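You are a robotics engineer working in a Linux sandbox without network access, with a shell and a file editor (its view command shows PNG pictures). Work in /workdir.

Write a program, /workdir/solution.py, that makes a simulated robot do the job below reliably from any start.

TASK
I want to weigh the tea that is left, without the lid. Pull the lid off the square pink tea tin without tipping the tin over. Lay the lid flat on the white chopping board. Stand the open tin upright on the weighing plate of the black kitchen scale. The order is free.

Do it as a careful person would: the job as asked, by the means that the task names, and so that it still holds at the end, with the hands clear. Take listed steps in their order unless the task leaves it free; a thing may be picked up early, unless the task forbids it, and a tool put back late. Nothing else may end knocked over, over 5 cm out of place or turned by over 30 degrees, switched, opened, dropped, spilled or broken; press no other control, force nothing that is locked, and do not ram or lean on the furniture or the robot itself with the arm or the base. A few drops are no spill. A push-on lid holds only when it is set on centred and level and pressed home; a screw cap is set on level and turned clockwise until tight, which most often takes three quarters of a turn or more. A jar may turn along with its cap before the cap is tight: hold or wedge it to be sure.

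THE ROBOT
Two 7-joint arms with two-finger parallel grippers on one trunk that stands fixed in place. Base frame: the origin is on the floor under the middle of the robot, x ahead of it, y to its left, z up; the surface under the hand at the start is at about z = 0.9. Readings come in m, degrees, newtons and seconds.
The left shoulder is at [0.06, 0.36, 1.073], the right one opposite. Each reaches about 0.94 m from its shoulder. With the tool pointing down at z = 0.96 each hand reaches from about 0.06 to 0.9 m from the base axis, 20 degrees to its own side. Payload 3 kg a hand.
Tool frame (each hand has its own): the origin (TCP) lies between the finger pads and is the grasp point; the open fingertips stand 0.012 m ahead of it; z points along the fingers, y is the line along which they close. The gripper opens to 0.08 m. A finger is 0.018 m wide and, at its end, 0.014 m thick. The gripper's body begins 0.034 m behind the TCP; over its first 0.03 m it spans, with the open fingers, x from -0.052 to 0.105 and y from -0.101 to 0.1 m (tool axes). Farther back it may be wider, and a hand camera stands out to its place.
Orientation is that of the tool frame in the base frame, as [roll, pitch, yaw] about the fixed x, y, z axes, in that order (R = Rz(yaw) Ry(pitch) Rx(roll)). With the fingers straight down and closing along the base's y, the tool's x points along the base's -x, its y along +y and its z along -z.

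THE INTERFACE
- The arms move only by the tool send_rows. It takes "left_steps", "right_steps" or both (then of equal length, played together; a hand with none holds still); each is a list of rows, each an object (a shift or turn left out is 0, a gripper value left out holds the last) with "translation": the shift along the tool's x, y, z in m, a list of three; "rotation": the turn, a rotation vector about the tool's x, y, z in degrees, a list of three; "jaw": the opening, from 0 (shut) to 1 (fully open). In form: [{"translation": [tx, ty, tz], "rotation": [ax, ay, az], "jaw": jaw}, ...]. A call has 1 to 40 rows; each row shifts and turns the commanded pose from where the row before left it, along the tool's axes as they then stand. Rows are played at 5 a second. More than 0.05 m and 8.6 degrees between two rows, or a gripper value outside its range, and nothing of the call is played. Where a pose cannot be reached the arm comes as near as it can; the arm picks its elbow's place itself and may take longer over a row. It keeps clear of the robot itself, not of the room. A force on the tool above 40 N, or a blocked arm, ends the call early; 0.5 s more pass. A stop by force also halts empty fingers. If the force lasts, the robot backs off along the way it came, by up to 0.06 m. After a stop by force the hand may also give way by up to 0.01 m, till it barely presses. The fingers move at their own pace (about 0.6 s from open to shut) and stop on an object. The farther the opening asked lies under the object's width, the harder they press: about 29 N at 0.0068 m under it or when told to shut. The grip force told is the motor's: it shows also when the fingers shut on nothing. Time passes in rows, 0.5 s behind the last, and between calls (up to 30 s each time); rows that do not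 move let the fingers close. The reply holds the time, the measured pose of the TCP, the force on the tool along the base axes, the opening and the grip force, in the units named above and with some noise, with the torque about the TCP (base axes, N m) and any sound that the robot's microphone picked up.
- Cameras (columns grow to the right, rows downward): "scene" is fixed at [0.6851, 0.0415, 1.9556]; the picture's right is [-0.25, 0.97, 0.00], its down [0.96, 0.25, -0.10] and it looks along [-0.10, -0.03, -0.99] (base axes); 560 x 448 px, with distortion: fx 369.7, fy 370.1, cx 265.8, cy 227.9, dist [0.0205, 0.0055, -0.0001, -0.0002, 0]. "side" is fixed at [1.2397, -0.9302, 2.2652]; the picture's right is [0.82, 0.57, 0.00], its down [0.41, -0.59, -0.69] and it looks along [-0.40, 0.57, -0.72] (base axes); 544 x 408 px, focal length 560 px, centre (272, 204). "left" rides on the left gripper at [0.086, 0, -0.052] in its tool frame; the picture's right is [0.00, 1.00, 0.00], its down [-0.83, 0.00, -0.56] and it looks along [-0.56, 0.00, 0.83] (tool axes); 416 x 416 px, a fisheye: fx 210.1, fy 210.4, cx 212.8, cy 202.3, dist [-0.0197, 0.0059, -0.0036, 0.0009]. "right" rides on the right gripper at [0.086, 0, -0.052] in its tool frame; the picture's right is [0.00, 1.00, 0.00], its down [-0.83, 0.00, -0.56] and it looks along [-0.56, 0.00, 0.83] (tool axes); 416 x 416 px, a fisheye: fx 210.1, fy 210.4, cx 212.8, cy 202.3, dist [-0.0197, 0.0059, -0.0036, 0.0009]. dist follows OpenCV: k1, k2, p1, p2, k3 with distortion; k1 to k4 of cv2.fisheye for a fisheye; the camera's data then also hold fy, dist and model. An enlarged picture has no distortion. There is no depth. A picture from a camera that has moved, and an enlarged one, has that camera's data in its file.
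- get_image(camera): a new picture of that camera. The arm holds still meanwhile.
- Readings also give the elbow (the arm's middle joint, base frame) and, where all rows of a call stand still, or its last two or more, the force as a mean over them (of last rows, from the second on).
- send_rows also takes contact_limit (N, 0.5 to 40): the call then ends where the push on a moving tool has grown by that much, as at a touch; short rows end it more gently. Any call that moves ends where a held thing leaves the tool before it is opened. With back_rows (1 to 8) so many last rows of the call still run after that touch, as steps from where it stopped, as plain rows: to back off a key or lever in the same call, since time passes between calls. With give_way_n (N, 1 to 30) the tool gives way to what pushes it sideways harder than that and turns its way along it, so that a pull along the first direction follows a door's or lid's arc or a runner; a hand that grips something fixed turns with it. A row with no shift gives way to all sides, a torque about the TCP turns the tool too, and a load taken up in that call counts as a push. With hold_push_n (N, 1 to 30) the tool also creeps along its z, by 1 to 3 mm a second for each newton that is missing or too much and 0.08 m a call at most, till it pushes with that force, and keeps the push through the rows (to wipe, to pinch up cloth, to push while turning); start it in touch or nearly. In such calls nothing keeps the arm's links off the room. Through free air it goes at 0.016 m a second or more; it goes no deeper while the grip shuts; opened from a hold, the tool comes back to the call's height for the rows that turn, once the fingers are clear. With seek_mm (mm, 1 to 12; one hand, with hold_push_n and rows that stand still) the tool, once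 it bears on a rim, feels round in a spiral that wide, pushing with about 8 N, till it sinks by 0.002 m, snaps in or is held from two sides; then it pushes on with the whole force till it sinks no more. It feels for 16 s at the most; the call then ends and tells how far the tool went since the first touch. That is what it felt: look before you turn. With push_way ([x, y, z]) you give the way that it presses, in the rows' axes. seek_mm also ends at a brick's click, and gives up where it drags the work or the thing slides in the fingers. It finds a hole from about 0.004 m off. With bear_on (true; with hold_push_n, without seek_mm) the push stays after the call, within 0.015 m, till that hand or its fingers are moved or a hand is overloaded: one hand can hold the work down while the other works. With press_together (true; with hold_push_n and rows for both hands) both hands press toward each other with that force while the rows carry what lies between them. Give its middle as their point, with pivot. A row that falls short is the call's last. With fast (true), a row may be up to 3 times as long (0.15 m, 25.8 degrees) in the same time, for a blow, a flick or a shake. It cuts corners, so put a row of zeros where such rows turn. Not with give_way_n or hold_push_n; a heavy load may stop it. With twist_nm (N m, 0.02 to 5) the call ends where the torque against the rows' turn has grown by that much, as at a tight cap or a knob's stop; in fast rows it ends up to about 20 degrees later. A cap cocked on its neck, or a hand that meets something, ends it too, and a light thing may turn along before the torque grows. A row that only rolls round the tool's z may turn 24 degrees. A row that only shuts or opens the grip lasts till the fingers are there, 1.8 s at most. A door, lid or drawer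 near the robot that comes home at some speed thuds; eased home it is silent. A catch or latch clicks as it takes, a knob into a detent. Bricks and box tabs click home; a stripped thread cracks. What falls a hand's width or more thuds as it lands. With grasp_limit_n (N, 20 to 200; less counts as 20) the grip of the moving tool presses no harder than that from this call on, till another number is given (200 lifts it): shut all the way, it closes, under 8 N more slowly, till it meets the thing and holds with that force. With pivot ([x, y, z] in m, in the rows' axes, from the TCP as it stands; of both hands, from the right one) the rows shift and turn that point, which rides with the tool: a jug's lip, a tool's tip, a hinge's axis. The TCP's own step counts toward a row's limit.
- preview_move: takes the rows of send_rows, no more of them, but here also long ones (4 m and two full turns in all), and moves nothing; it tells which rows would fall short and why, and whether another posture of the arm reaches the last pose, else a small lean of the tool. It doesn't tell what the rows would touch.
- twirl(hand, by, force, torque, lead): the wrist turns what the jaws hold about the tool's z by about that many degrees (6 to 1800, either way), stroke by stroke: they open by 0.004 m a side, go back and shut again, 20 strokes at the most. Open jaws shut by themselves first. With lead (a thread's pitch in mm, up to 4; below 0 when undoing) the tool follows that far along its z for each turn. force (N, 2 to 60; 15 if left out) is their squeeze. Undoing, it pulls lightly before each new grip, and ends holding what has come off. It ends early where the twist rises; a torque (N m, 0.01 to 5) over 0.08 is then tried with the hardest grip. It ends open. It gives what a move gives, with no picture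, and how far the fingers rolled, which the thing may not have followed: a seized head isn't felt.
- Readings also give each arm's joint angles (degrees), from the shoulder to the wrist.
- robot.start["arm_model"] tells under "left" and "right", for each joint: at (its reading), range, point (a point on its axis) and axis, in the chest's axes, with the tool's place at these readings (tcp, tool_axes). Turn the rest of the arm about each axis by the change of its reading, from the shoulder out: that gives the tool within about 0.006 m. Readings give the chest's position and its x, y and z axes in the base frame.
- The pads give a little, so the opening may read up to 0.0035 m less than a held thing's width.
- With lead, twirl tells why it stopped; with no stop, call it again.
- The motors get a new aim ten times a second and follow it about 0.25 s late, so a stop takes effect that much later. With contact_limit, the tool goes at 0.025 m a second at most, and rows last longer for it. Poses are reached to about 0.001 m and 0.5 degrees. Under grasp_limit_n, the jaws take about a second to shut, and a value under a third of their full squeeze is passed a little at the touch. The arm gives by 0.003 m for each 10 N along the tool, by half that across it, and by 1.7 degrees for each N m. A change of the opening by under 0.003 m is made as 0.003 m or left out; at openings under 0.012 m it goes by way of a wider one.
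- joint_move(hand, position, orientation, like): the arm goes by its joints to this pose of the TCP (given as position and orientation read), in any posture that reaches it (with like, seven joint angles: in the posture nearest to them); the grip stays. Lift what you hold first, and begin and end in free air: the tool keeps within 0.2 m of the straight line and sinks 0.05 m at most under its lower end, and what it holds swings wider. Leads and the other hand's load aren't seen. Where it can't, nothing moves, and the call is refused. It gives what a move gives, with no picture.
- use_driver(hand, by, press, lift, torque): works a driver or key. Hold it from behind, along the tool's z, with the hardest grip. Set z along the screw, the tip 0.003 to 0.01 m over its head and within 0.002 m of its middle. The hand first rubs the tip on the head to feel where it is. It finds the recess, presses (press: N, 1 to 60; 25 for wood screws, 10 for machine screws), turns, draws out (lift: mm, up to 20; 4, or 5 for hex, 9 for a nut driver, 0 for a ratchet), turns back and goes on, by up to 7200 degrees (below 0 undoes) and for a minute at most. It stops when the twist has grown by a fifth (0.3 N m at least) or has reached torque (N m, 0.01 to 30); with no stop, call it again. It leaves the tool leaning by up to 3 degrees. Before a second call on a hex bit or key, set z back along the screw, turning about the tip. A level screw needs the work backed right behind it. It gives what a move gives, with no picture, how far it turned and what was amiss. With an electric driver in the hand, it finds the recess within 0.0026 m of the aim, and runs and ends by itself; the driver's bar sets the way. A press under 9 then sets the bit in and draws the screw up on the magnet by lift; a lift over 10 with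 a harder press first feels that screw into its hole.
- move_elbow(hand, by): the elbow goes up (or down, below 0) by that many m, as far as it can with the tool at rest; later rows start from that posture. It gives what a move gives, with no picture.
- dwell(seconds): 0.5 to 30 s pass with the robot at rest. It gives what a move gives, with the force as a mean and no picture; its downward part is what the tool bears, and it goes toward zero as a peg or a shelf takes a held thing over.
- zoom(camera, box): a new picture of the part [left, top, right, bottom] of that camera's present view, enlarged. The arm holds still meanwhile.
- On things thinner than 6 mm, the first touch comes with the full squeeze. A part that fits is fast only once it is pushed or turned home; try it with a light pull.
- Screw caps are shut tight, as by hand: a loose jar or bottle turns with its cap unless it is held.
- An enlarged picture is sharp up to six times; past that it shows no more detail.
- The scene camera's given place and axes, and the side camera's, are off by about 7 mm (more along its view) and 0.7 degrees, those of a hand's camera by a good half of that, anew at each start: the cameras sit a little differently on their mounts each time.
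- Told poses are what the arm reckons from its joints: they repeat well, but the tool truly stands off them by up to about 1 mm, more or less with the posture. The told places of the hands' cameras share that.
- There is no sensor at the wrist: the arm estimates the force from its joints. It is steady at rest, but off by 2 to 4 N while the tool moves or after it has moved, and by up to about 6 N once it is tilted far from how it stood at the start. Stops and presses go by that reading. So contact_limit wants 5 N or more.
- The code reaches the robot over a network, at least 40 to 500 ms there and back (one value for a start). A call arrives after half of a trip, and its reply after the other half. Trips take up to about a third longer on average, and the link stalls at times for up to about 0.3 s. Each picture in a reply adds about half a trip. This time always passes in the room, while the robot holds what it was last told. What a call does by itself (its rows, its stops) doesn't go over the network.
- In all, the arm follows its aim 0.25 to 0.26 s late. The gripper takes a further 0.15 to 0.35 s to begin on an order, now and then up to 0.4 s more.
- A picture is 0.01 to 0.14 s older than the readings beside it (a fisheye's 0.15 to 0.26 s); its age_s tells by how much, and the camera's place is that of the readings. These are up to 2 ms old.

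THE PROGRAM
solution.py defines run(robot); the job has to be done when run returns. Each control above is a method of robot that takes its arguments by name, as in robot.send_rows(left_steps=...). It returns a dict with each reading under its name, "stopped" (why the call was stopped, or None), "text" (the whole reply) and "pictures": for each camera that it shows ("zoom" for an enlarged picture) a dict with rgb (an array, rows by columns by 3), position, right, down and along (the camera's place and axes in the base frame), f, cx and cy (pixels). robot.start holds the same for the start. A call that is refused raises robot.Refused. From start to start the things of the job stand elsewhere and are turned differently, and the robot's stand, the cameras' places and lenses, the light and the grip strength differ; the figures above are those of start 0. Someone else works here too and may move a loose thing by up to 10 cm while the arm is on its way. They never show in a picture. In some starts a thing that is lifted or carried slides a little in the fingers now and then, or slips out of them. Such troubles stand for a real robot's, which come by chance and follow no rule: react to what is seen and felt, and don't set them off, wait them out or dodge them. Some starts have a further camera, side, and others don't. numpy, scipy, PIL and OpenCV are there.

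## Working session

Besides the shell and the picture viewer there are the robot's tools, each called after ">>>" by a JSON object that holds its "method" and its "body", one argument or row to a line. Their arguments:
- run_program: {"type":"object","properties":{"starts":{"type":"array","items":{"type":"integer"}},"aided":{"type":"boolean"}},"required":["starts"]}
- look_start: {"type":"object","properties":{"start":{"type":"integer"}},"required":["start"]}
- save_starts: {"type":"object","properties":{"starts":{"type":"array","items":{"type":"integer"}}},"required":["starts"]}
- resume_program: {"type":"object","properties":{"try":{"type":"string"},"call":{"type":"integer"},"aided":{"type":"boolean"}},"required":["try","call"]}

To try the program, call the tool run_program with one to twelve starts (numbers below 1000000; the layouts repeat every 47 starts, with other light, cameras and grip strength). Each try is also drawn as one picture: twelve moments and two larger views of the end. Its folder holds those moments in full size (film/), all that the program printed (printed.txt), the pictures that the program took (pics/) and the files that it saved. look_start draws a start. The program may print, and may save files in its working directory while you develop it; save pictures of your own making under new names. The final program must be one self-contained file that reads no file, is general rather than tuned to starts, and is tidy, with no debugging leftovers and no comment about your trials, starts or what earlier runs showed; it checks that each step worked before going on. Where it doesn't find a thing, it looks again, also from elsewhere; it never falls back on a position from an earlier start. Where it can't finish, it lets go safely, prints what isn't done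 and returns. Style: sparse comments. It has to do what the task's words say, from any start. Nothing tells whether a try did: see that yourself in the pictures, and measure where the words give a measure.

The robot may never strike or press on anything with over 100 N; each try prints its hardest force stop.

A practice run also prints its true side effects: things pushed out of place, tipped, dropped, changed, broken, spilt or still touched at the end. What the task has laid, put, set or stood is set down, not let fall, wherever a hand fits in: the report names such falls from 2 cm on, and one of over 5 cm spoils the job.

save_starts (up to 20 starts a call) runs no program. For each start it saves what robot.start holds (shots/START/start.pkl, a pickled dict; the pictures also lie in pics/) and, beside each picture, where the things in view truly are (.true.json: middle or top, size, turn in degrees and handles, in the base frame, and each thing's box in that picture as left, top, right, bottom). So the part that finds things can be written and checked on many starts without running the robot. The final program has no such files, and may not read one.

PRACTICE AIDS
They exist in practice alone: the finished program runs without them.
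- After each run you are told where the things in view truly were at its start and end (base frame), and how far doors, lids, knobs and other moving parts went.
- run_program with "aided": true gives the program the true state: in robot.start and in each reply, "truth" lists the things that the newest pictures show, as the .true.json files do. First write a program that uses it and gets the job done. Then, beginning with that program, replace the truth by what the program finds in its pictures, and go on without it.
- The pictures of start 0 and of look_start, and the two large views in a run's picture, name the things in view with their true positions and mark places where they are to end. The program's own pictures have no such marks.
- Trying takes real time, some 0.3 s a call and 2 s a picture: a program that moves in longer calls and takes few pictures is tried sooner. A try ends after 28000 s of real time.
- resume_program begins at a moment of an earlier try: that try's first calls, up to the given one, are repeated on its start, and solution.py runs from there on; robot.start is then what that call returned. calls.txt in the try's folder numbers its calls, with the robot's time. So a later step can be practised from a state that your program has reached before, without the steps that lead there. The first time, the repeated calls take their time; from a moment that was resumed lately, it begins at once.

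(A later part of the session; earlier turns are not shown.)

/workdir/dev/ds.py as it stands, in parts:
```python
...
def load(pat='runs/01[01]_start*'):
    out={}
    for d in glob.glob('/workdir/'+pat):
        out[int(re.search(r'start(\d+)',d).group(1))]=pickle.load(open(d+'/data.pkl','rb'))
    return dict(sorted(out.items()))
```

```bash
cd /workdir; cat runs/013_start11/log.txt | cut -c1-200
```

```text
3.2 prepare l [0.5499, 0.3003, 1.1994] w0.08  
6.8 prepare l [0.7, 0.2496, 1.1701] w0.08  
9.9 prepare l [0.5795, 0.2001, 1.3001] w0.08  
    find_mount #2 [-1.77, -2.32, 6.23, 0.05, 0.46, 0.09] 482
15.9 prepare/survey l [0.5798, 0.2, 1.3] w0.08  
    find_board #3 [0.6287, 0.0537, 0.912] yaw87.0 s0.97 err[0.7, 1.7, 0.0]
    find_scale #3 [0.887, 0.145, 0.918] yaw6.0 s0.90 err[-3.0, -5.0, 0.0]
19.3 prepare r [0.5798, -0.3296, 1.1697] w0.08  
22.9 prepare r [0.52, -0.2993, 1.2003] w0.08  
26.4 prepare r [0.5407, -0.1991, 1.25] w0.08  
    find_mount #6 [1.58, 1.73, -4.79, 0.23, -0.14, -0.36] 785
32.3 bring_tin/seek_lid/guesses r [0.5406, -0.1993, 1.2502] w0.08  
    find_lid #7 [0.8183, -0.1977, 1.016] yaw54.0 s0.28 err[180.3, 212.3, 0.0]
36.0 bring_tin/seek_lid/guesses r [0.5203, -0.2994, 1.2002] w0.08  
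    find_lid #8 [0.6323, -0.4057, 1.016] yaw24.0 s0.91 err[-5.7, 4.3, 0.0]
40.2 bring_tin/seek_lid/view_lid r [0.6023, -0.3365, 1.1314] w0.08  
    find_lid #9 [0.6385, -0.4095, 1.016] yaw24.0 s0.99 err[0.5, 0.5, 0.0]
    measure_lid #9 [0.6383, -0.4084, 1.0156] yaw23.5 s0.96 err[0.3, 1.6, -0.4]
43.0 prepare/bring_tin/take_lid r [0.6382, -0.4081, 1.1007] w0.08  
44.8 prepare/bring_tin/take_lid r [0.6384, -0.4072, 1.0433] w0.08 lid[2.4, 1.6, 36.3]t0  
46.4 prepare/bring_tin/take_lid r [0.6384, -0.4077, 1.0382] w0.08 lid[1.9, 1.3, 31.2]t0  
48.7 prepare/bring_tin/take_lid r [0.6389, -0.4074, 1.029] w0.08 lid[2.0, 1.9, 22.0]t0 touch 
50.1 prepare/bring_tin/take_lid r J[0.6389, -0.4074, 1.0291] w0.0681 lid[2.0, 1.9, 22.1]t0  
51.6 prepare/bring_tin/take_lid r J[0.6389, -0.4074, 1.0291] w0.08 lid[2.0, 1.9, 22.1]t0  
53.4 take_lid/seek_lid/view_lid r [0.6381, -0.408, 1.1003] w0.08  
55.4 take_lid/seek_lid/view_lid r [0.608, -0.3395, 1.131] w0.08  
    find_lid #10 [0.6386, -0.4081, 1.0156] yaw24.0 s0.99 err[0.6, 1.9, -0.4]
    measure_lid #10 [0.6382, -0.4086, 1.0154] yaw23.5 s0.97 err[0.2, 1.4, -0.6]
58.1 prepare/bring_tin/take_lid r [0.6365, -0.4095, 1.0997] w0.08  
59.9 prepare/bring_tin/take_lid r [0.6369, -0.4089, 1.0423] w0.08 lid[1.4, -0.5, 35.3]t0  
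61.5 prepare/bring_tin/take_lid r [0.6371, -0.4085, 1.0373] w0.08 lid[1.7, -0.2, 30.3]t0  
64.2 prepare/bring_tin/take_lid r [0.6368, -0.4088, 1.0285] w0.08 lid[1.6, -0.4, 21.5]t0 touch 
65.6 prepare/bring_tin/take_lid r J[0.6373, -0.4085, 1.0292] w0.0681 lid[1.4, 5.3, 21.2]t2  
67.1 prepare/bring_tin/take_lid r J[0.6373, -0.4085, 1.0289] w0.0798 lid[1.3, 10.7, 18.9]t5  
68.9 take_lid/seek_lid/view_lid r [0.6374, -0.4084, 1.1002] w0.08  
70.9 take_lid/seek_lid/view_lid r [0.6089, -0.3394, 1.1302] w0.08  
    find_lid #11 [0.6365, -0.4103, 1.0154] yaw24.0 s0.99 err[0.5, 0.7, -0.6]
    measure_lid #11 [0.6365, -0.4093, 1.0156] yaw24.3 s0.97 err[0.5, 1.7, -0.4]
73.6 prepare/bring_tin/take_lid r [0.6379, -0.4089, 1.0998] w0.08  
75.3 prepare/bring_tin/take_lid r [0.6381, -0.4091, 1.0428] w0.08 lid[0.9, 2.3, 35.8]t0  
76.9 prepare/bring_tin/take_lid r [0.6382, -0.409, 1.0379] w0.08 lid[0.9, 2.5, 30.9]t0  
79.5 prepare/bring_tin/take_lid r [0.6377, -0.4088, 1.0285] w0.08 lid[1.3, 2.2, 21.5]t0 touch 
81.1 prepare/bring_tin/take_lid r J[0.6379, -0.4088, 1.0287] w0.0681 lid[0.9, 5.5, 20.8]t2  
82.7 prepare/bring_tin/take_lid r J[0.6377, -0.4088, 1.0285] w0.08 lid[1.3, 2.2, 21.5]t0  
84.5 take_lid/seek_lid/view_lid r [0.6367, -0.4091, 1.0999] w0.08  
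86.6 take_lid/seek_lid/view_lid r [0.6054, -0.3415, 1.1305] w0.08  
    find_lid #12 [0.6368, -0.409, 1.0156] yaw24.0 s0.99 err[0.8, 2.0, -0.4]
    measure_lid #12 [0.6365, -0.4091, 1.0156] yaw24.4 s0.98 err[0.5, 1.9, -0.4]
89.3 prepare/bring_tin/take_lid r [0.6365, -0.4099, 1.1] w0.08  
91.1 prepare/bring_tin/take_lid r [0.6363, -0.4093, 1.0427] w0.08 lid[1.5, 1.1, 35.7]t0  
92.7 prepare/bring_tin/take_lid r [0.6362, -0.4093, 1.0379] w0.08 lid[1.5, 1.0, 30.9]t0  
95.5 prepare/bring_tin/take_lid r [0.6367, -0.4093, 1.0262] w0.08 lid[1.3, 1.4, 19.2]t0 touch 
97.0 prepare/bring_tin/take_lid r J[0.6367, -0.4094, 1.0263] w0.0768 lid[1.2, 1.3, 19.3]t0  
99.0 prepare/bring_tin r [0.6361, -0.4094, 1.0421] w0.0768 lid[1.4, 0.8, 19.1]t0  
103.2 prepare/bring_tin r [0.6289, -0.1899, 1.0423] w0.0768 lid[2.1, 1.0, 19.3]t0  
106.5 prepare/bring_tin/release_lid r [0.629, -0.1907, 1.0262] w0.0768 lid[1.3, 0.1, 19.2]t0 touch 
108.3 prepare/bring_tin/release_lid r J[0.6291, -0.1907, 1.0264] w0.08 lid[1.3, 0.2, 19.4]t0  
110.2 prepare/bring_tin/release_lid r [0.6282, -0.19, 1.0457] w0.08 lid[1.9, -0.7, 38.7]t0  
112.0 bring_tin/seek_lid/view_lid r [0.6273, -0.1894, 1.1002] w0.08  
114.0 bring_tin/seek_lid/view_lid r [0.629, -0.1151, 1.131] w0.08  
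    find_lid #13 [0.6294, -0.1904, 1.016] yaw0.0 s0.99 err[0.4, 1.6, 0.0]
    measure_lid #13 [0.6292, -0.1909, 1.0155] yaw-0.4 s0.93 err[0.2, 1.1, -0.5]
116.8 pull_lid/take_lid r [0.6289, -0.2028, 1.1006] w0.08  
118.5 pull_lid/take_lid r [0.629, -0.2027, 1.0423] w0.08 lid[-10.8, 0.1, 35.3]t0  
120.0 pull_lid/take_lid r [0.6288, -0.2025, 1.0375] w0.08 lid[-10.6, -0.1, 30.5]t0  
123.0 pull_lid/take_lid r [0.629, -0.2024, 1.0261] w0.08 lid[-10.4, 0.1, 19.1]t0 touch 
124.7 pull_lid/take_lid r J[0.629, -0.2024, 1.0262] w0.0768 lid[-10.4, 0.1, 19.2]t0  
126.3 pull_lid/survey l [0.5798, 0.2001, 1.2997] w0.08  
    find_board #14 [0.6287, 0.0507, 0.912] yaw87.0 s0.97 err[0.7, -1.3, 0.0]
    find_scale #14 [0.887, 0.145, 0.918] yaw6.0 s0.90 err[-3.0, -5.0, 0.0]
131.5 pull_lid l [0.6293, 0.01, 1.0995] w0.08  
134.7 pull_lid/face_tin l [0.6287, -0.1, 0.9708] w0.08  
139.0 pull_lid/grip_tin l [0.6284, -0.1799, 0.9706] w0.08 tea tin[-14.6, -0.6, 12.1]t0  
140.9 pull_lid/grip_tin l J[0.6285, -0.1798, 0.9708] w0.0734 tea tin[-14.8, -0.5, 12.2]t0  
144.3 pull_lid r [0.6285, -0.202, 1.0541] w0.0768 lid[-10.0, 0.6, 19.1]t0  ['heard: pop']
145.7 pull_lid r [0.6288, -0.2121, 1.054] w0.0768 lid[-10.1, -0.1, 19.0]t0  
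147.8 pull_lid r [0.6278, -0.3222, 1.0541] w0.0768 lid[-11.2, 0.9, 21.1]t3  
150.0 pull_lid r [0.6271, -0.3218, 0.9436] w0.0768 lid[-10.8, 1.2, 20.6]t3  
152.8 pull_lid r [0.6266, -0.3223, 0.9315] w0.0768 lid[-11.3, 0.7, 20.5]t3 touch 
    fit_tin #15 [0.629, -0.191, 0.899] lean1 s0.91 err[0.1, -0.1, -0.9]
    fit_tin #15 [0.628, -0.191, 0.899] lean1 s0.90 err[-0.1, -0.1, -0.9]
156.8 stand_tin/carry_tin l [0.6285, -0.1794, 0.9935] w0.0734 tea tin[-33.5, -0.5, 11.7]t0  
    fit_tin #16 [0.626, -0.192, 0.902] lean2 s0.81 err[-0.7, -1.3, -1.5]
    fit_tin #16 [0.633, -0.194, 0.901] lean2 s0.91 err[2.5, -2.8, -2.6]
160.5 stand_tin/carry_tin l [0.629, -0.1795, 0.9894] w0.0734 tea tin[-33.4, -0.1, 11.5]t0 touch 
161.9 stand_tin/let_go_of_tin l J[0.6289, -0.1795, 0.9894] w0.08 tea tin[-33.4, -0.2, 11.5]t0  
164.9 stand_tin/let_go_of_tin l [0.6283, -0.104, 0.9896] w0.08  
168.0 stand_tin/see_tin l [0.6273, -0.0532, 1.0697] w0.08  
    fit_tin #18 [0.63, -0.191, 0.897] lean2 s0.84 err[1.2, -1.1, -2.9]
173.4 stand_tin/retake_tin/face_tin l [0.6302, -0.102, 0.971] w0.08  
    fit_tin #19 [0.631, -0.191, 0.897] lean1 s0.87 err[1.9, -1.5, -2.2]
178.6 stand_tin/retake_tin/grip_tin l [0.6299, -0.1823, 0.971] w0.08 tea tin[-15.0, 0.8, 8.7]t0  
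180.6 stand_tin/retake_tin/grip_tin l J[0.6299, -0.1822, 0.9712] w0.0736 tea tin[-15.2, -0.2, 9.8]t0  
    fit_tin #20 [0.63, -0.191, 0.898] lean1 s0.94 err[0.2, -0.0, -1.4]
    fit_tin #20 [0.631, -0.192, 0.898] lean1 s0.94 err[0.8, -0.3, -1.4]
184.1 stand_tin/carry_tin l [0.6298, -0.1816, 0.9941] w0.0736 tea tin[-15.1, -0.3, 9.4]t0  
    fit_tin #21 [0.63, -0.191, 0.921] lean1 s0.95 err[1.1, -0.7, -1.3]
    fit_tin #21 [0.63, -0.191, 0.921] lean1 s0.94 err[0.6, -1.1, -1.6]
188.1 stand_tin/carry_tin l [0.638, -0.1429, 0.9948] w0.0736 tea tin[-37.8, 0.8, 12.1]t0  
    fit_tin #22 [0.644, -0.154, 0.917] lean2 s0.40 err[3.1, -0.8, 16.3]
    fit_tin #22 [0.64, -0.153, 0.898] lean2 s0.90 err[0.7, -0.3, -2.8]
191.8 stand_tin/carry_tin l [0.6382, -0.1424, 1.0193] w0.0736 tea tin[-38.3, 0.1, 12.8]t0  
    fit_tin #23 [0.64, -0.154, 0.922] lean2 s0.88 err[0.7, -0.3, -2.8]
    fit_tin #23 [0.64, -0.153, 0.922] lean2 s0.87 err[0.7, 0.1, -2.7]
195.7 stand_tin/carry_tin l [0.6471, -0.1039, 1.0195] w0.0736 tea tin[-37.5, -0.3, 12.3]t0  
    fit_tin #24 [0.65, -0.114, 0.923] lean2 s0.89 err[0.6, 0.2, -1.7]
    fit_tin #24 [0.65, -0.116, 0.922] lean1 s0.87 err[1.0, -1.1, -2.5]
199.3 stand_tin/carry_tin l [0.6564, -0.0649, 1.0195] w0.0736 tea tin[-38.5, 0.1, 12.6]t0  
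    fit_tin #25 [0.661, -0.075, 0.922] lean2 s0.88 err[1.1, 0.1, -2.3]
    fit_tin #25 [0.66, -0.076, 0.922] lean2 s0.86 err[0.8, -0.6, -2.5]
203.2 stand_tin/carry_tin l [0.6655, -0.0259, 1.0198] w0.0736 tea tin[-37.8, -0.0, 12.0]t0  
    fit_tin #26 [0.671, -0.036, 0.923] lean2 s0.86 err[1.6, 0.3, -2.8]
    fit_tin #26 [0.671, -0.036, 0.923] lean2 s0.85 err[1.6, 0.5, -3.0]
207.6 stand_tin/carry_tin l [0.6652, -0.0258, 1.0068] w0.0736 tea tin[-37.8, 0.5, 11.8]t0 touch 
209.2 stand_tin/let_go_of_tin l J[0.6652, -0.0258, 1.0068] w0.08 tea tin[-38.8, -0.4, 12.2]t0  
212.2 stand_tin/let_go_of_tin l [0.6374, 0.0446, 1.007] w0.08  
215.3 stand_tin/see_tin l [0.6181, 0.0917, 1.0869] w0.08  
    fit_tin #28 [0.671, -0.038, 0.909] lean1 s0.71 err[1.5, -1.4, -2.5]
220.7 stand_tin/retake_tin/face_tin l [0.6394, 0.0463, 0.9797] w0.08  
    fit_tin #29 [0.672, -0.038, 0.909] lean1 s0.81 err[2.0, -2.0, -2.5]
225.9 stand_tin/retake_tin/grip_tin l [0.6681, -0.0291, 0.9795] w0.08 tea tin[-11.5, 1.0, 8.1]t0  
228.0 stand_tin/retake_tin/grip_tin l J[0.6679, -0.0291, 0.98] w0.0736 tea tin[-12.0, -0.1, 8.5]t0  
    fit_tin #30 [0.672, -0.037, 0.91] lean1 s0.84 err[1.1, -0.6, -1.5]
    fit_tin #30 [0.673, -0.036, 0.91] lean2 s0.84 err[1.1, -0.0, -1.4]
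231.1 stand_tin/carry_tin l [0.6677, -0.0285, 0.9916] w0.0736 tea tin[-11.6, -0.1, 9.1]t0  
    fit_tin #31 [0.672, -0.036, 0.922] lean1 s0.86 err[1.0, 0.4, -1.9]
    fit_tin #31 [0.671, -0.036, 0.922] lean1 s0.85 err[0.7, 0.4, -1.9]
235.1 stand_tin/carry_tin l [0.6773, 0.0103, 0.9916] w0.0736 tea tin[-11.6, -0.1, 8.2]t0  
    fit_tin #32 [0.683, 0.003, 0.922] lean1 s0.86 err[1.7, -0.5, -2.0]
    fit_tin #32 [0.683, 0.004, 0.922] lean1 s0.86 err[1.6, -0.4, -2.1]
238.7 stand_tin/carry_tin l [0.6869, 0.049, 0.9911] w0.0736 tea tin[-11.1, 0.1, 8.1]t0  
    fit_tin #33 [0.692, 0.042, 0.922] lean0 s0.89 err[1.6, 0.4, -2.1]
    fit_tin #33 [0.693, 0.042, 0.922] lean0 s0.89 err[1.7, 0.4, -2.2]
241.9 stand_tin/carry_tin l [0.6872, 0.0489, 0.9976] w0.0736 tea tin[-11.6, 0.3, 7.8]t0  
    fit_tin #34 [0.692, 0.041, 0.928] lean0 s0.89 err[1.4, -0.4, -2.1]
    fit_tin #34 [0.691, 0.042, 0.928] lean1 s0.87 err[1.1, -0.2, -2.2]
245.4 stand_tin/carry_tin l [0.698, 0.0872, 0.9976] w0.0736 tea tin[-11.6, 0.1, 8.7]t0  
    fit_tin #35 [0.705, 0.081, 0.928] lean1 s0.88 err[1.7, 0.1, -2.1]
    fit_tin #35 [0.705, 0.081, 0.928] lean1 s0.85 err[1.8, -0.0, -2.1]
249.1 stand_tin/carry_tin l [0.707, 0.1264, 0.9978] w0.0736 tea tin[-11.8, 0.2, 8.1]t0  
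    fit_tin #36 [0.715, 0.121, 0.928] lean1 s0.87 err[1.2, -0.1, -2.1]
    fit_tin #36 [0.716, 0.121, 0.928] lean2 s0.84 err[1.6, -0.1, -2.1]
    find_scale #37 [0.908, 0.139, 0.918] yaw4.0 s0.81 err[18.0, -11.0, 0.0]
    fit_tin #38 [0.715, 0.119, 0.927] lean0 s0.86 err[3.0, -0.7, -2.4]
    fit_tin #38 [0.715, 0.121, 0.928] lean1 s0.84 err[2.2, 0.2, -1.8]
254.9 stand_tin/carry_tin l [0.7362, 0.1308, 0.9979] w0.0736 tea tin[-11.9, 0.2, 9.0]t0  
    fit_tin #39 [0.744, 0.124, 0.928] lean0 s0.87 err[2.1, 0.1, -2.6]
    fit_tin #39 [0.745, 0.124, 0.928] lean0 s0.85 err[2.3, -0.4, -2.8]
258.3 stand_tin/carry_tin l [0.7659, 0.1354, 0.9966] w0.0736 tea tin[-11.7, -0.0, 8.8]t0  
    fit_tin #40 [0.774, 0.129, 0.927] lean1 s0.87 err[1.6, -0.2, -2.8]
    fit_tin #40 [0.774, 0.13, 0.927] lean1 s0.86 err[1.5, -0.0, -2.7]
262.1 stand_tin/carry_tin l [0.7956, 0.1391, 0.9979] w0.0736 tea tin[-11.9, -0.2, 8.8]t0  
    fit_tin #41 [0.804, 0.134, 0.928] lean1 s0.86 err[1.5, 0.1, -2.5]
    fit_tin #41 [0.805, 0.134, 0.928] lean1 s0.83 err[1.9, 0.5, -2.4]
265.7 stand_tin/carry_tin l [0.8259, 0.1425, 0.9979] w0.0736 tea tin[-11.9, 0.5, 8.9]t0  
    fit_tin #42 [0.834, 0.138, 0.928] lean1 s0.88 err[1.9, 1.1, -1.5]
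    fit_tin #42 [0.835, 0.137, 0.928] lean0 s0.85 err[2.7, 0.5, -2.0]
269.4 stand_tin/carry_tin l [0.8557, 0.1461, 0.9984] w0.0736 tea tin[-11.4, 0.3, 8.8]t0  
    fit_tin #43 [0.864, 0.141, 0.929] lean0 s0.89 err[1.9, 0.5, -2.0]
    fit_tin #43 [0.864, 0.14, 0.929] lean0 s0.86 err[2.1, 0.2, -2.1]
272.9 stand_tin/carry_tin l [0.8853, 0.1505, 0.9982] w0.0736 tea tin[-11.3, -0.2, 8.6]t1  
    fit_tin #44 [0.893, 0.146, 0.929] lean0 s0.89 err[1.2, 1.6, -2.1]
    fit_tin #44 [0.893, 0.145, 0.928] lean0 s0.86 err[1.4, 1.3, -2.3]
276.3 stand_tin/carry_tin l [0.8978, 0.151, 0.9983] w0.0736 tea tin[-11.3, 0.6, 8.6]t0  
    fit_tin #45 [0.907, 0.145, 0.928] lean0 s0.88 err[2.6, 0.3, -2.6]
    fit_tin #45 [0.907, 0.145, 0.928] lean1 s0.85 err[2.8, 0.2, -2.8]
280.6 stand_tin/carry_tin l [0.8976, 0.1507, 0.9861] w0.0736 tea tin[-11.1, 0.3, 8.5]t0 touch 
282.0 stand_tin/let_go_of_tin l J[0.8976, 0.1508, 0.9861] w0.08 tea tin[-12.1, 0.3, 8.6]t0  
285.0 stand_tin/let_go_of_tin l [0.8401, 0.1993, 0.9863] w0.08  
288.1 stand_tin/see_tin l [0.8013, 0.2319, 1.0668] w0.08  
    fit_tin #47 [0.905, 0.147, 0.916] lean1 s0.84 err[1.5, 0.9, -1.4]
294.2 stand_tin/park l [0.5494, 0.4487, 1.2001] w0.08  
299.4 stand_tin/park l [0.4986, 0.4306, 1.2509] w0.08  
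302.1 stand_tin/survey l [0.579, 0.1987, 1.2998] w0.08  
    find_board #48 [0.6287, 0.0537, 0.912] yaw87.0 s0.97 err[0.7, 1.7, 0.0]
    find_scale #48 [0.884, 0.148, 0.918] yaw4.0 s0.76 err[-6.0, -2.0, 0.0]
305.9 park l [0.4989, 0.4311, 1.2501] w0.08  
307.7 lay_lid r [0.6265, -0.3223, 0.9492] w0.0768 lid[-10.3, 0.6, 20.2]t2  
313.9 lay_lid r [0.6286, 0.055, 0.9491] w0.0768 lid[-11.0, 0.1, 21.1]t2  
316.3 lay_lid/release_lid r [0.6295, 0.0553, 0.9411] w0.0768 lid[-10.6, 0.0, 20.1]t0 touch 
318.0 lay_lid/release_lid r J[0.629, 0.0548, 0.941] w0.08 lid[-11.2, -0.3, 20.0]t0  
320.0 lay_lid/release_lid r [0.6286, 0.0547, 0.9608] w0.08 lid[-11.2, -0.7, 39.8]t0  
322.2 lay_lid/lid_lies_on_board r [0.6271, 0.055, 1.1006] w0.08  
324.2 lay_lid/lid_lies_on_board r [0.6278, 0.0557, 1.1997] w0.08  
    find_board #49 [0.6287, 0.0537, 0.912] yaw87.0 s0.98 err[0.7, 1.7, 0.0]
    find_lid #49 [0.6293, 0.0651, 0.93] yaw84.0 s0.98 err[-0.7, -0.9, 0.0]
326.3 clear_hands l J[0.4989, 0.4308, 1.2502] w0.08  
327.9 clear_hands/park l [0.4989, 0.4308, 1.2502] w0.08  
329.0 clear_hands r J[0.628, 0.0557, 1.1996] w0.08  
333.0 clear_hands/park r [0.4966, -0.4304, 1.2517] w0.08  
```

```bash
cd /workdir; for s in 2 3 7; do echo == $s; grep -E "take_lid r J|measure_lid|touch|left the|heard|find_board|find_scale|find_mount" runs/013_start$s/log.txt | cut -c1-150; done; head -30 runs/013_start11/calls.txt | cut -c1-250
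```

```text
== 2
    find_mount #2 [4.12, -2.47, 9.63, -0.59, -0.03, -0.6] 660
    find_board #3 [0.4817, 0.0927, 0.912] yaw102.0 s0.98 err[0.7, 1.7, 0.0]
    find_scale #3 [0.788, 0.196, 0.918] yaw6.0 s0.92 err[-2.0, -4.0, 0.0]
    find_mount #6 [5.71, 4.9, -1.9, -0.01, -0.35, 0.11] 1055
    measure_lid #9 [0.4893, -0.3973, 1.0164] yaw1.3 s0.92 err[0.3, -0.3, 0.4]
38.0 prepare/bring_tin/take_lid r [0.4898, -0.3971, 1.0256] w0.08 lid[-0.1, 0.8, 18.6]t0 touch 
38.9 prepare/bring_tin/take_lid r J[0.4898, -0.3971, 1.0259] w0.077 lid[-0.1, -0.2, 18.9]t0  
46.7 prepare/bring_tin/release_lid r [0.4898, -0.1904, 1.0259] w0.077 lid[-0.4, -0.2, 18.9]t0 touch 
    measure_lid #10 [0.49, -0.191, 1.0163] yaw-0.5 s0.94 err[-0.0, -1.0, 0.3]
59.1 pull_lid/take_lid r [0.4898, -0.2031, 1.0258] w0.08 lid[-13.1, -0.2, 18.8]t0 touch 
60.1 pull_lid/take_lid r J[0.4897, -0.2031, 1.0259] w0.077 lid[-13.1, -0.3, 18.9]t0  
    find_board #11 [0.4817, 0.0927, 0.912] yaw102.0 s0.98 err[0.7, 1.7, 0.0]
    find_scale #11 [0.788, 0.196, 0.918] yaw6.0 s0.92 err[-2.0, -4.0, 0.0]
76.7 pull_lid r [0.4901, -0.2033, 1.0532] w0.077 lid[-12.3, 0.1, 18.2]t0  ['heard: pop']
84.2 pull_lid r [0.4884, -0.3228, 0.9274] w0.077 lid[-12.8, -0.4, 18.4]t0 touch 
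    find_scale #25 [0.794, 0.187, 0.918] yaw4.0 s0.89 err[4.0, -13.0, 0.0]
139.6 stand_tin/carry_tin l [0.8006, 0.2082, 0.9884] w0.0735 tea tin[-13.4, -0.0, 9.7]t0 touch 
    find_board #36 [0.4817, 0.0927, 0.912] yaw102.0 s0.98 err[0.7, 1.7, 0.0]
    find_scale #36 [0.788, 0.202, 0.918] yaw6.0 s0.78 err[-2.0, 2.0, 0.0]
169.9 lay_lid/release_lid r [0.4807, 0.0926, 0.9396] w0.077 lid[-12.7, 0.1, 18.6]t0 touch 
    find_board #37 [0.4817, 0.0897, 0.912] yaw102.0 s0.98 err[0.7, -1.3, 0.0]
== 3
    find_mount #2 [-2.82, 3.09, -2.98, -0.25, 0.27, -0.32] 1065
    find_board #3 [0.5417, 0.0897, 0.912] yaw78.0 s0.94 err[-0.3, -0.3, 0.0]
    find_scale #3 [0.833, 0.196, 0.918] yaw6.0 s0.94 err[-7.0, -4.0, 0.0]
    find_mount #6 [4.94, -3.76, -6.26, -0.32, -0.07, -0.1] 946
    measure_lid #8 [0.5542, -0.2704, 1.0167] yaw76.9 s1.00 err[-0.8, -0.4, 0.7]
38.7 prepare/bring_tin/take_lid r [0.5547, -0.2703, 1.0257] w0.0799 lid[-0.4, -0.3, 18.7]t0 touch 
40.0 prepare/bring_tin/take_lid r J[0.5546, -0.2703, 1.0257] w0.077 lid[-0.4, -0.4, 18.7]t0  
47.1 prepare/bring_tin/release_lid r [0.5544, -0.1898, 1.0258] w0.077 lid[-0.8, 0.5, 18.8]t0 touch 
    measure_lid #9 [0.554, -0.1899, 1.0169] yaw-0.5 s1.00 err[-1.0, -0.9, 0.9]
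61.5 pull_lid/take_lid r [0.5544, -0.2019, 1.0257] w0.0799 lid[-12.9, -0.6, 18.7]t0 touch 
63.2 pull_lid/take_lid r J[0.5543, -0.2019, 1.0258] w0.077 lid[-12.9, 0.3, 18.8]t0  
    find_board #10 [0.5417, 0.0897, 0.912] yaw78.0 s0.94 err[-0.3, -0.3, 0.0]
    find_scale #10 [0.833, 0.196, 0.918] yaw4.0 s0.94 err[-7.0, -4.0, 0.0]
80.5 pull_lid r [0.5538, -0.2021, 1.0532] w0.077 lid[-12.1, -0.2, 18.2]t0  ['heard: pop']
83.5 pull_lid r [0.5532, -0.3224, 1.0534] w0.0679 stopped in row 6 (right hand): the held thing left the tool; the commanded pose is now the measured 
    find_scale #27 [0.833, 0.193, 0.918] yaw4.0 s0.84 err[-7.0, -7.0, 0.0]
162.4 stand_tin/carry_tin l [0.8411, 0.2118, 1.028] w0.0737 tea tin[-50.9, 3.0, 24.6]t2 touch 
    find_board #38 [0.5417, 0.0897, 0.912] yaw78.0 s0.95 err[-0.3, -0.3, 0.0]
    find_scale #38 [0.833, 0.199, 0.918] yaw2.0 s0.79 err[-7.0, -1.0, 0.0]
    measure_lid #40 [0.5552, -0.3062, 0.9192] yaw2.4 s1.00 err[-0.8, -0.2, 1.2]
199.4 lay_lid/take_lid r [0.5574, -0.3062, 0.9305] w0.0799 lid[-0.2, 1.4, 21.5]t0 touch 
200.7 lay_lid/take_lid r J[0.5574, -0.3062, 0.9305] w0.0679 lid[-0.2, 1.4, 21.5]t0  
202.1 lay_lid/take_lid r J[0.5569, -0.3061, 0.9305] w0.0799 lid[-0.1, 0.9, 21.5]t0  
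    measure_lid #41 [0.555, -0.3062, 0.9193] yaw2.7 s0.98 err[-1.0, -0.2, 1.3]
213.2 lay_lid/take_lid r [0.5537, -0.306, 0.93] w0.0799 lid[0.1, -2.1, 21.0]t0 touch 
214.6 lay_lid/take_lid r J[0.5537, -0.306, 0.9301] w0.0679 lid[-0.7, -5.2, 21.1]t0  
215.9 lay_lid/take_lid r J[0.5539, -0.306, 0.9303] w0.0799 lid[-0.7, -5.1, 21.3]t0  
    measure_lid #42 [0.5579, -0.3056, 0.9193] yaw3.1 s1.00 err[-1.1, -0.6, 1.3]
227.2 lay_lid/take_lid r [0.5587, -0.3057, 0.9276] w0.0799 lid[-0.7, -0.4, 18.6]t0 touch 
228.5 lay_lid/take_lid r J[0.5588, -0.3057, 0.9276] w0.077 lid[-0.7, -0.3, 18.6]t0  
232.2 lay_lid r [0.5539, -0.2107, 0.9494] w0.0679 lid[24.1, -0.6, 40.5]t0 stopped in row 7 (right hand): the held thing left the tool; the commanded p
    find_board #43 [0.5417, 0.0927, 0.912] yaw78.0 s0.97 err[-0.3, 2.7, 0.0]
    measure_lid #44 [0.5527, -0.2352, 0.9192] yaw1.8 s0.99 err[-1.3, -0.2, 1.2]
251.6 lay_lid/take_lid r [0.5544, -0.2352, 0.9274] w0.0799 lid[-0.2, 0.4, 18.4]t0 touch 
253.0 lay_lid/take_lid r J[0.5545, -0.2351, 0.9276] w0.077 lid[-0.1, 0.5, 18.6]t0  
262.4 lay_lid/release_lid r [0.5402, 0.0924, 0.9396] w0.077 lid[-0.5, 0.3, 18.6]t0 touch 
    find_board #45 [0.5417, 0.0897, 0.912] yaw78.0 s0.98 err[-0.3, -0.3, 0.0]
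== 7
    find_mount #2 [0.16, -7.66, 0.22, -0.05, -0.11, 0.26] 809
    find_board #3 [0.5567, 0.1167, 0.912] yaw90.0 s0.97 err[0.7, -0.3, 0.0]
    find_scale #3 [0.836, 0.196, 0.918] yaw6.0 s0.93 err[-4.0, -4.0, 0.0]
    find_mount #6 [-0.04, -1.29, -0.67, -0.17, -0.04, 0.4] 1301
    measure_lid #9 [0.6127, -0.4102, 1.0153] yaw58.2 s0.99 err[-1.3, -1.2, -0.7]
41.4 prepare/bring_tin/take_lid r [0.6128, -0.4096, 1.0253] w0.08 lid[-1.1, -0.6, 18.3]t0 touch 
42.7 prepare/bring_tin/take_lid r J[0.6131, -0.4098, 1.0257] w0.0769 lid[-1.1, -0.3, 18.7]t0  
51.1 prepare/bring_tin/release_lid r [0.5696, -0.1898, 1.0256] w0.0769 lid[-0.8, -0.5, 18.6]t0 touch 
    measure_lid #10 [0.5684, -0.1909, 1.0158] yaw-1.0 s0.99 err[-0.6, -0.9, -0.2]
65.2 pull_lid/take_lid r [0.5685, -0.2033, 1.0254] w0.08 lid[-13.3, -0.4, 18.4]t0 touch 
66.3 pull_lid/take_lid r J[0.5687, -0.2033, 1.0255] w0.0769 lid[-13.3, -0.2, 18.5]t0  
    find_board #11 [0.5567, 0.1167, 0.912] yaw90.0 s0.97 err[0.7, -0.3, 0.0]
    find_scale #11 [0.836, 0.196, 0.918] yaw6.0 s0.92 err[-4.0, -4.0, 0.0]
84.0 pull_lid r [0.5685, -0.203, 1.0535] w0.0769 lid[-14.0, -0.4, 18.5]t0  ['heard: pop']
86.8 pull_lid r [0.5669, -0.3234, 1.0527] w0.068 stopped in row 6 (right hand): the held thing left the tool; the commanded pose is now the measured o
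101.9 stand_tin/carry_tin l [0.5683, -0.1808, 0.9919] w0.0739 tea tin[-35.9, 1.2, 7.2]t0 touch 
    find_scale #31 [0.845, 0.193, 0.918] yaw4.0 s0.95 err[5.0, -7.0, 0.0]
180.3 stand_tin/carry_tin l [0.8448, 0.2058, 0.9917] w0.0735 tea tin[-16.7, -0.0, 10.7]t0 touch 
    find_board #42 [0.5567, 0.1167, 0.912] yaw90.0 s0.97 err[0.7, -0.3, 0.0]
    find_scale #42 [0.833, 0.196, 0.918] yaw2.0 s0.76 err[-7.0, -4.0, 0.0]
    measure_lid #44 [0.5683, -0.2999, 0.9178] yaw-0.1 s0.86 err[-1.7, -1.9, -0.2]
217.5 lay_lid/take_lid r [0.5688, -0.2997, 0.9295] w0.08 lid[-1.7, -1.0, 20.5]t0 touch 
218.8 lay_lid/take_lid r J[0.5679, -0.3, 0.9302] w0.068 lid[-2.1, 6.9, 21.2]t0  
220.0 lay_lid/take_lid r J[0.5679, -0.3001, 0.9303] w0.08 lid[-2.2, 6.9, 21.3]t0  
    measure_lid #45 [0.5598, -0.2994, 0.9181] yaw0.1 s0.94 err[-1.2, -1.4, 0.1]
231.0 lay_lid/take_lid r [0.5587, -0.2995, 0.9303] w0.0798 lid[-1.5, -2.3, 21.3]t0 touch 
232.1 lay_lid/take_lid r J[0.5589, -0.2995, 0.9306] w0.0678 lid[-1.5, -1.3, 21.6]t0  
233.3 lay_lid/take_lid r J[0.5588, -0.2995, 0.9305] w0.0798 lid[-1.5, -2.3, 20.5]t2  
    measure_lid #46 [0.5597, -0.2997, 0.9178] yaw-0.2 s0.88 err[-1.3, -1.7, -0.2]
244.3 lay_lid/take_lid r [0.5606, -0.2994, 0.9277] w0.0798 lid[-1.4, -0.6, 18.7]t0 touch 
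245.6 lay_lid/take_lid r J[0.5606, -0.2994, 0.928] w0.0769 lid[-1.4, 0.5, 19.0]t0  
256.3 lay_lid/release_lid r [0.5559, 0.1167, 0.9396] w0.0769 lid[-1.3, -0.1, 18.6]t0 touch 
    find_board #47 [0.5567, 0.1167, 0.912] yaw90.0 s0.96 err[0.7, -0.3, 0.0]
1 3.2 s send_rows
2 3.6 s get_image
3 6.8 s send_rows
4 7.3 s get_image
5 9.9 s send_rows
6 10.4 s get_image
7 15.9 s send_rows
8 16.4 s get_image
9 19.3 s send_rows
10 19.7 s get_image
11 22.9 s send_rows
12 23.5 s get_image
13 26.4 s send_rows
14 27.0 s get_image
15 32.3 s send_rows
16 32.8 s get_image
17 36.0 s send_rows
18 36.4 s get_image
19 40.2 s send_rows
20 40.8 s get_image
21 43.0 s send_rows
22 44.8 s send_rows
23 46.4 s send_rows
24 48.7 s send_rows
25 50.1 s send_rows
26 51.6 s send_rows
27 53.4 s send_rows
28 55.4 s send_rows
29 55.9 s get_image
30 58.1 s send_rows
```

```bash
cd /workdir; grep -E "carry_tin|let_go|see_tin|grip_tin" runs/013_start3/log.txt | cut -c1-110; python3 - <<'E'
import json,glob
for s in range(20):
    f=glob.glob(f'/workdir/shots/{s}/pics/*scene*.true.json')
    if not f: print(s,'none'); continue
    d=json.load(open(f[0]))
    if s==0: print(json.dumps(d)[:2500])
    L=d if isinstance(d,list) else d.get('things',d)
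    print(s,[(x['name'][:9],[round(v,2) for v in x.get('centre',x.get('top'))[:2]],x.get('yaw',x.get('turn'))) for x in L])
E
```

```text
76.0 pull_lid/grip_tin l [0.5547, -0.1806, 0.972] w0.0799 tea tin[-16.0, 0.7, 8.4]t0  
77.4 pull_lid/grip_tin l J[0.5543, -0.1806, 0.9721] w0.0737 tea tin[-15.1, 0.3, 9.4]t0  
96.2 stand_tin/carry_tin l [0.5549, -0.1807, 0.9942] w0.0737 tea tin[-15.2, -0.1, 8.3]t0  
99.4 stand_tin/carry_tin l [0.5665, -0.1427, 0.9951] w0.0737 tea tin[-16.1, -0.2, 9.3]t0  
102.9 stand_tin/carry_tin l [0.5775, -0.1053, 0.9959] w0.0734 tea tin[-39.9, 0.1, 15.8]t0  
105.9 stand_tin/carry_tin l [0.5775, -0.1046, 1.017] w0.0734 tea tin[-40.0, 0.0, 15.5]t0  
109.1 stand_tin/carry_tin l [0.5878, -0.0665, 1.0196] w0.0734 tea tin[-39.6, 0.5, 15.7]t0  
112.3 stand_tin/carry_tin l [0.5981, -0.0284, 1.0209] w0.0734 tea tin[-39.9, 0.4, 14.9]t0  
115.5 stand_tin/carry_tin l [0.6079, 0.0094, 1.0211] w0.0734 tea tin[-40.1, 0.6, 15.0]t0  
118.5 stand_tin/carry_tin l [0.6176, 0.0472, 1.0202] w0.0734 tea tin[-39.2, 0.4, 15.3]t0  
121.6 stand_tin/carry_tin l [0.6269, 0.0847, 1.0202] w0.0739 tea tin[-51.2, 2.6, 23.0]t3  
124.4 stand_tin/carry_tin l [0.6266, 0.0846, 1.0335] w0.0739 tea tin[-51.5, 3.1, 22.7]t3  
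127.6 stand_tin/carry_tin l [0.6353, 0.122, 1.0351] w0.0739 tea tin[-51.1, 3.8, 23.4]t3  
130.2 stand_tin/carry_tin l [0.6356, 0.1221, 1.0404] w0.0739 tea tin[-51.4, 2.7, 22.9]t3  
133.5 stand_tin/carry_tin l [0.6446, 0.1599, 1.0409] w0.0739 tea tin[-51.9, 3.5, 23.1]t3  
136.7 stand_tin/carry_tin l [0.6525, 0.198, 1.0402] w0.0739 tea tin[-51.2, 2.7, 23.5]t4  
141.4 stand_tin/carry_tin l [0.6805, 0.1999, 1.0414] w0.0739 tea tin[-51.4, 3.1, 22.4]t3  
144.3 stand_tin/carry_tin l [0.7096, 0.2019, 1.0399] w0.0739 tea tin[-51.9, 3.0, 23.0]t4  
147.3 stand_tin/carry_tin l [0.7388, 0.2037, 1.04] w0.0739 tea tin[-51.9, 2.9, 23.5]t4  
150.2 stand_tin/carry_tin l [0.7678, 0.2052, 1.0401] w0.0737 tea tin[-51.1, 3.0, 22.9]t4  
153.2 stand_tin/carry_tin l [0.7963, 0.207, 1.0392] w0.0737 tea tin[-51.1, 3.2, 23.2]t4  
156.1 stand_tin/carry_tin l [0.8244, 0.2097, 1.0398] w0.0737 tea tin[-51.8, 3.2, 23.5]t4  
158.8 stand_tin/carry_tin l [0.8409, 0.2117, 1.0394] w0.0737 tea tin[-51.3, 3.2, 22.6]t4  
162.4 stand_tin/carry_tin l [0.8411, 0.2118, 1.028] w0.0737 tea tin[-50.9, 3.0, 24.6]t2 touch 
163.5 stand_tin/let_go_of_tin l J[0.8401, 0.2121, 1.0283] w0.0799  
166.2 stand_tin/let_go_of_tin l [0.7829, 0.2597, 1.0284] w0.0799  
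168.8 stand_tin/see_tin l [0.7439, 0.2927, 1.1095] w0.0799  
{"time_s": 0.0, "things": [{"name": "tea tin", "centre": [0.524, -0.225, 0.956], "size": [0.074, 0.074, 0.113], "yaw": 109.0, "tilt": 0, "foot_top_z": [0.9, 1.013], "box": [174, 175, 203, 205]}, {"name": "lid", "centre": [0.524, -0.225, 1.007], "size": [0.082, 0.082, 0.018], "yaw": 109.0, "tilt": 0, "foot_top_z": [0.998, 1.016], "box": [166, 168, 198, 200]}, {"name": "chopping board", "top": [0.584, 0.138, 0.912], "size": [0.24, 0.16], "yaw": -79.0}, {"name": "kitchen scale pan", "top": [0.908, 0.201, 0.918], "size": [0.146, 0.14], "yaw": -86.0}, {"name": "chopping board", "centre": [0.584, 0.138, 0.906], "size": [0.3, 0.2, 0.012], "yaw": -79.0, "tilt": 0, "foot_top_z": [0.9, 0.912], "box": [252, 205, 360, 282]}, {"name": "kitchen scale tare button", "centre": [0.808, 0.139, 0.919], "handles": [[0.808, 0.139, 0.921]], "moves": "slides", "axis": [0.0, 0.0, -1.0], "now": -0.0, "shut_open": [0.0, 0.002], "box": [284, 318, 291, 325]}, {"name": "deep china bowl", "centre": [0.818, -0.212, 0.926], "size": [0.11, 0.108, 0.051], "yaw": -90.0, "tilt": 0, "foot_top_z": [0.9, 0.951], "box": [140, 273, 181, 315]}, {"name": "spoon", "centre": [0.782, -0.465, 0.909], "size": [0.189, 0.039, 0.018], "yaw": 85.0, "tilt": 0, "foot_top_z": [0.9, 0.918], "handles": [[0.78, -0.491, 0.908]], "box": [51, 245, 113, 272]}, {"name": "glass sugar bowl", "centre": [0.87, -0.338, 0.926], "size": [0.111, 0.109, 0.053], "yaw": -90.0, "tilt": 0, "foot_top_z": [0.9, 0.953], "box": [88, 280, 131, 322]}, {"name": "teaspoon", "centre": [0.818, -0.115, 0.907], "size": [0.14, 0.029, 0.014], "yaw": -10.0, "tilt": 0, "foot_top_z": [0.9, 0.914], "handles": [[0.799, -0.112, 0.907]], "box": [185, 278, 210, 325]}]}
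0 [('tea tin', [0.52, -0.23], 109.0), ('lid', [0.52, -0.23], 109.0), ('chopping ', [0.58, 0.14], -79.0), ('kitchen s', [0.91, 0.2], -86.0), ('chopping ', [0.58, 0.14], -79.0), ('kitchen s', [0.81, 0.14], None), ('deep chin', [0.82, -0.21], -90.0), ('spoon', [0.78, -0.47], 85.0), ('glass sug', [0.87, -0.34], -90.0), ('teaspoon', [0.82, -0.12], -10.0)]
1 [('tea tin', [0.6, -0.33], 136.0), ('lid', [0.6, -0.33], 136.0), ('chopping ', [0.54, 0.12], -96.0), ('kitchen s', [0.86, 0.15], -86.0), ('chopping ', [0.54, 0.12], -96.0), ('kitchen s', [0.76, 0.09], None), ('kitchen s', [0.84, 0.15], -86.0), ('teaspoon', [0.77, -0.17], -10.0)]
2 [('tea tin', [0.49, -0.4], -89.0), ('lid', [0.49, -0.4], -89.0), ('chopping ', [0.48, 0.09], 101.0), ('kitchen s', [0.81, 0.2], -86.0), ('chopping ', [0.48, 0.09], 101.0), ('spoon', [0.68, -0.47], 85.0), ('kitchen s', [0.71, 0.14], None), ('teaspoon', [0.72, -0.12], -10.0), ('deep chin', [0.72, -0.21], -90.0), ('glass sug', [0.77, -0.34], -90.0)]
3 [('tea tin', [0.56, -0.27], -103.0), ('lid', [0.56, -0.27], -103.0), ('chopping ', [0.54, 0.09], -103.0), ('kitchen s', [0.86, 0.2], -86.0), ('chopping ', [0.54, 0.09], -103.0), ('kitchen s', [0.76, 0.14], None), ('deep chin', [0.77, -0.21], -90.0), ('spoon', [0.73, -0.47], 85.0), ('kitchen s', [0.84, 0.2], -86.0), ('glass sug', [0.82, -0.34], -90.0)]
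4 [('tea tin', [0.56, -0.14], -169.0), ('lid', [0.56, -0.14], -169.0), ('chopping ', [0.58, 0.07], -90.0), ('kitchen s', [0.86, 0.15], -86.0), ('deep chin', [0.77, -0.26], -90.0), ('chopping ', [0.58, 0.07], -90.0), ('kitchen s', [0.76, 0.09], None), ('teaspoon', [0.77, -0.17], -10.0), ('kitchen s', [0.84, 0.15], -86.0), ('glass sug', [0.82, -0.39], -90.0), ('spoon', [0.73, -0.52], 85.0), ('ladle', [0.83, 0.32], -2.0), ('smoked gl', [0.89, -0.26], -90.0), ('saffron b', [0.9, -0.35], -92.0), ('saffron b', [0.9, -0.35], -92.0), ('cream chi', [0.9, -0.16], -90.0)]
5 [('tea tin', [0.59, -0.18], -144.0), ('lid', [0.59, -0.18], -144.0), ('chopping ', [0.52, 0.07], 86.0), ('kitchen s', [0.81, 0.25], -86.0), ('chopping ', [0.52, 0.07], 86.0), ('kitchen s', [0.71, 0.19], None), ('spoon', [0.68, -0.41], 85.0), ('deep chin', [0.72, -0.16], -90.0), ('kitchen s', [0.79, 0.25], -86.0), ('glass sug', [0.77, -0.29], -90.0)]
6 [('tea tin', [0.52, -0.17], 94.0), ('lid', [0.52, -0.17], 94.0), ('chopping ', [0.57, 0.33], -102.0), ('kitchen s', [0.86, 0.2], -86.0), ('chopping ', [0.57, 0.33], -102.0), ('kitchen s', [0.76, 0.14], None), ('kitchen s', [0.84, 0.2], -86.0), ('deep chin', [0.77, -0.21], -90.0), ('ladle', [0.83, 0.36], -2.0)]
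7 [('tea tin', [0.61, -0.41], -122.0), ('lid', [0.61, -0.41], -122.0), ('chopping ', [0.56, 0.12], -89.0), ('kitchen s', [0.86, 0.2], -86.0), ('chopping ', [0.56, 0.12], -89.0), ('kitchen s', [0.76, 0.14], None), ('spoon', [0.73, -0.47], 85.0), ('deep chin', [0.77, -0.21], -90.0), ('teaspoon', [0.77, -0.12], -10.0), ('glass sug', [0.82, -0.34], -90.0), ('kitchen s', [0.84, 0.2], -86.0)]
8 [('tea tin', [0.61, -0.37], -152.0), ('lid', [0.61, -0.37], -152.0), ('chopping ', [0.61, 0.15], -71.0), ('kitchen s', [0.91, 0.15], -86.0), ('chopping ', [0.61, 0.15], -71.0), ('kitchen s', [0.81, 0.09], None), ('kitchen s', [0.89, 0.15], -86.0)]
9 [('tea tin', [0.44, -0.16], 154.0), ('lid', [0.44, -0.16], 154.0), ('chopping ', [0.53, 0.07], -90.0), ('kitchen s', [0.81, 0.15], -86.0), ('chopping ', [0.53, 0.07], -90.0), ('kitchen s', [0.71, 0.09], None), ('kitchen s', [0.79, 0.15], -86.0), ('ladle', [0.78, 0.32], -2.0), ('deep chin', [0.72, -0.26], -90.0), ('teaspoon', [0.72, -0.17], -10.0), ('food tub ', [0.92, 0.42], -90.0), ('glass sug', [0.77, -0.39], -90.0), ('spoon', [0.68, -0.52], 85.0)]
10 [('tea tin', [0.55, -0.41], 47.0), ('lid', [0.55, -0.41], 47.0), ('chopping ', [0.58, 0.07], -90.0), ('kitchen s', [0.86, 0.15], -86.0), ('chopping ', [0.58, 0.07], -90.0), ('kitchen s', [0.76, 0.09], None), ('spoon', [0.73, -0.52], 85.0), ('kitchen s', [0.84, 0.15], -86.0), ('teaspoon', [0.77, -0.17], -10.0), ('deep chin', [0.77, -0.26], -90.0)]
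11 [('tea tin', [0.64, -0.41], -157.0), ('lid', [0.64, -0.41], -157.0), ('chopping ', [0.63, 0.05], -94.0), ('kitchen s', [0.91, 0.15], -86.0), ('chopping ', [0.63, 0.05], -94.0), ('kitchen s', [0.81, 0.09], None)]
12 [('tea tin', [0.56, -0.11], -61.0), ('lid', [0.56, -0.11], -61.0), ('chopping ', [0.55, 0.26], -67.0), ('kitchen s', [0.86, 0.2], -86.0), ('chopping ', [0.55, 0.26], -67.0), ('deep chin', [0.77, -0.21], -90.0), ('spoon', [0.73, -0.47], 85.0), ('glass sug', [0.82, -0.34], -90.0), ('kitchen s', [0.76, 0.14], None), ('teaspoon', [0.77, -0.12], -10.0), ('ladle', [0.83, 0.36], -2.0), ('kitchen s', [0.84, 0.2], -86.0), ('saffron b', [0.9, -0.3], -92.0)]
13 [('tea tin', [0.52, -0.23], 22.0), ('lid', [0.52, -0.23], 22.0), ('chopping ', [0.5, 0.2], -72.0), ('kitchen s', [0.81, 0.2], -86.0), ('chopping ', [0.5, 0.2], -72.0), ('deep chin', [0.72, -0.21], -90.0), ('spoon', [0.68, -0.47], 85.0), ('kitchen s', [0.71, 0.14], None), ('glass sug', [0.77, -0.34], -90.0), ('teaspoon', [0.72, -0.12], -10.0), ('fluted gl', [0.81, -0.44], -90.0)]
14 [('tea tin', [0.62, -0.42], 143.0), ('lid', [0.62, -0.42], 143.0), ('chopping ', [0.54, 0.11], 111.0), ('kitchen s', [0.86, 0.2], -86.0), ('chopping ', [0.54, 0.11], 111.0), ('spoon', [0.73, -0.47], 85.0), ('kitchen s', [0.76, 0.14], None), ('deep chin', [0.77, -0.21], -90.0), ('glass sug', [0.82, -0.34], -90.0), ('fluted gl', [0.86, -0.44], -90.0), ('top count', [0.68, -0.4], None), ('kitchen s', [0.84, 0.2], -86.0), ('teaspoon', [0.77, -0.12], -10.0), ('saffron b', [0.9, -0.3], -92.0), ('saffron b', [0.9, -0.3], -92.0)]
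15 [('tea tin', [0.61, -0.24], 173.0), ('lid', [0.61, -0.24], 173.0), ('chopping ', [0.58, 0.13], -95.0), ('kitchen s', [0.86, 0.2], -86.0), ('chopping ', [0.58, 0.13], -95.0), ('kitchen s', [0.76, 0.14], None), ('deep chin', [0.77, -0.21], -90.0), ('spoon', [0.73, -0.47], 85.0), ('glass sug', [0.82, -0.34], -90.0), ('kitchen s', [0.84, 0.2], -86.0), ('teaspoon', [0.77, -0.12], -10.0)]
16 [('tea tin', [0.46, -0.35], 44.0), ('lid', [0.46, -0.35], 44.0), ('chopping ', [0.54, 0.19], -86.0), ('kitchen s', [0.81, 0.2], -86.0), ('chopping ', [0.54, 0.19], -85.0), ('kitchen s', [0.71, 0.14], None), ('kitchen s', [0.79, 0.2], -86.0), ('teaspoon', [0.72, -0.12], -10.0), ('spoon', [0.68, -0.47], 85.0), ('deep chin', [0.72, -0.21], -90.0), ('glass sug', [0.77, -0.34], -90.0), ('ladle', [0.78, 0.36], -2.0)]
17 [('tea tin', [0.55, -0.21], -127.0), ('lid', [0.55, -0.21], -127.0), ('chopping ', [0.54, 0.09], 92.0), ('kitchen s', [0.86, 0.15], -86.0), ('chopping ', [0.54, 0.09], 92.0), ('kitchen s', [0.76, 0.09], None), ('deep chin', [0.77, -0.26], -90.0), ('kitchen s', [0.84, 0.15], -86.0), ('teaspoon', [0.77, -0.17], -10.0), ('spoon', [0.73, -0.52], 85.0), ('ladle', [0.83, 0.32], -2.0), ('glass sug', [0.82, -0.39], -90.0)]
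18 [('tea tin', [0.59, -0.15], -167.0), ('lid', [0.59, -0.15], -167.0), ('chopping ', [0.59, 0.12], -79.0), ('kitchen s', [0.91, 0.2], -86.0), ('chopping ', [0.59, 0.12], -79.0), ('deep chin', [0.82, -0.21], -90.0), ('teaspoon', [0.82, -0.12], -10.0), ('kitchen s', [0.81, 0.14], None), ('spoon', [0.78, -0.47], 85.0), ('glass sug', [0.87, -0.34], -90.0)]
19 [('tea tin', [0.53, -0.12], -30.0), ('lid', [0.53, -0.12], -30.0), ('chopping ', [0.59, 0.22], -98.0), ('kitchen s', [0.86, 0.25], -86.0), ('deep chin', [0.77, -0.16], -90.0), ('spoon', [0.73, -0.41], 85.0), ('glass sug', [0.82, -0.29], -90.0), ('chopping ', [0.59, 0.22], -98.0), ('fluted gl', [0.86, -0.39], -90.0), ('teaspoon', [0.77, -0.07], -10.0), ('saffron b', [0.9, -0.25], -92.0), ('saffron b', [0.9, -0.25], -92.0), ('smoked gl', [0.89, -0.16], -90.0), ('apple', [0.93, -0.3], -90.0), ('kitchen s', [0.76, 0.19], None), ('grape', [0.94, -0.23], -90.0)]
```

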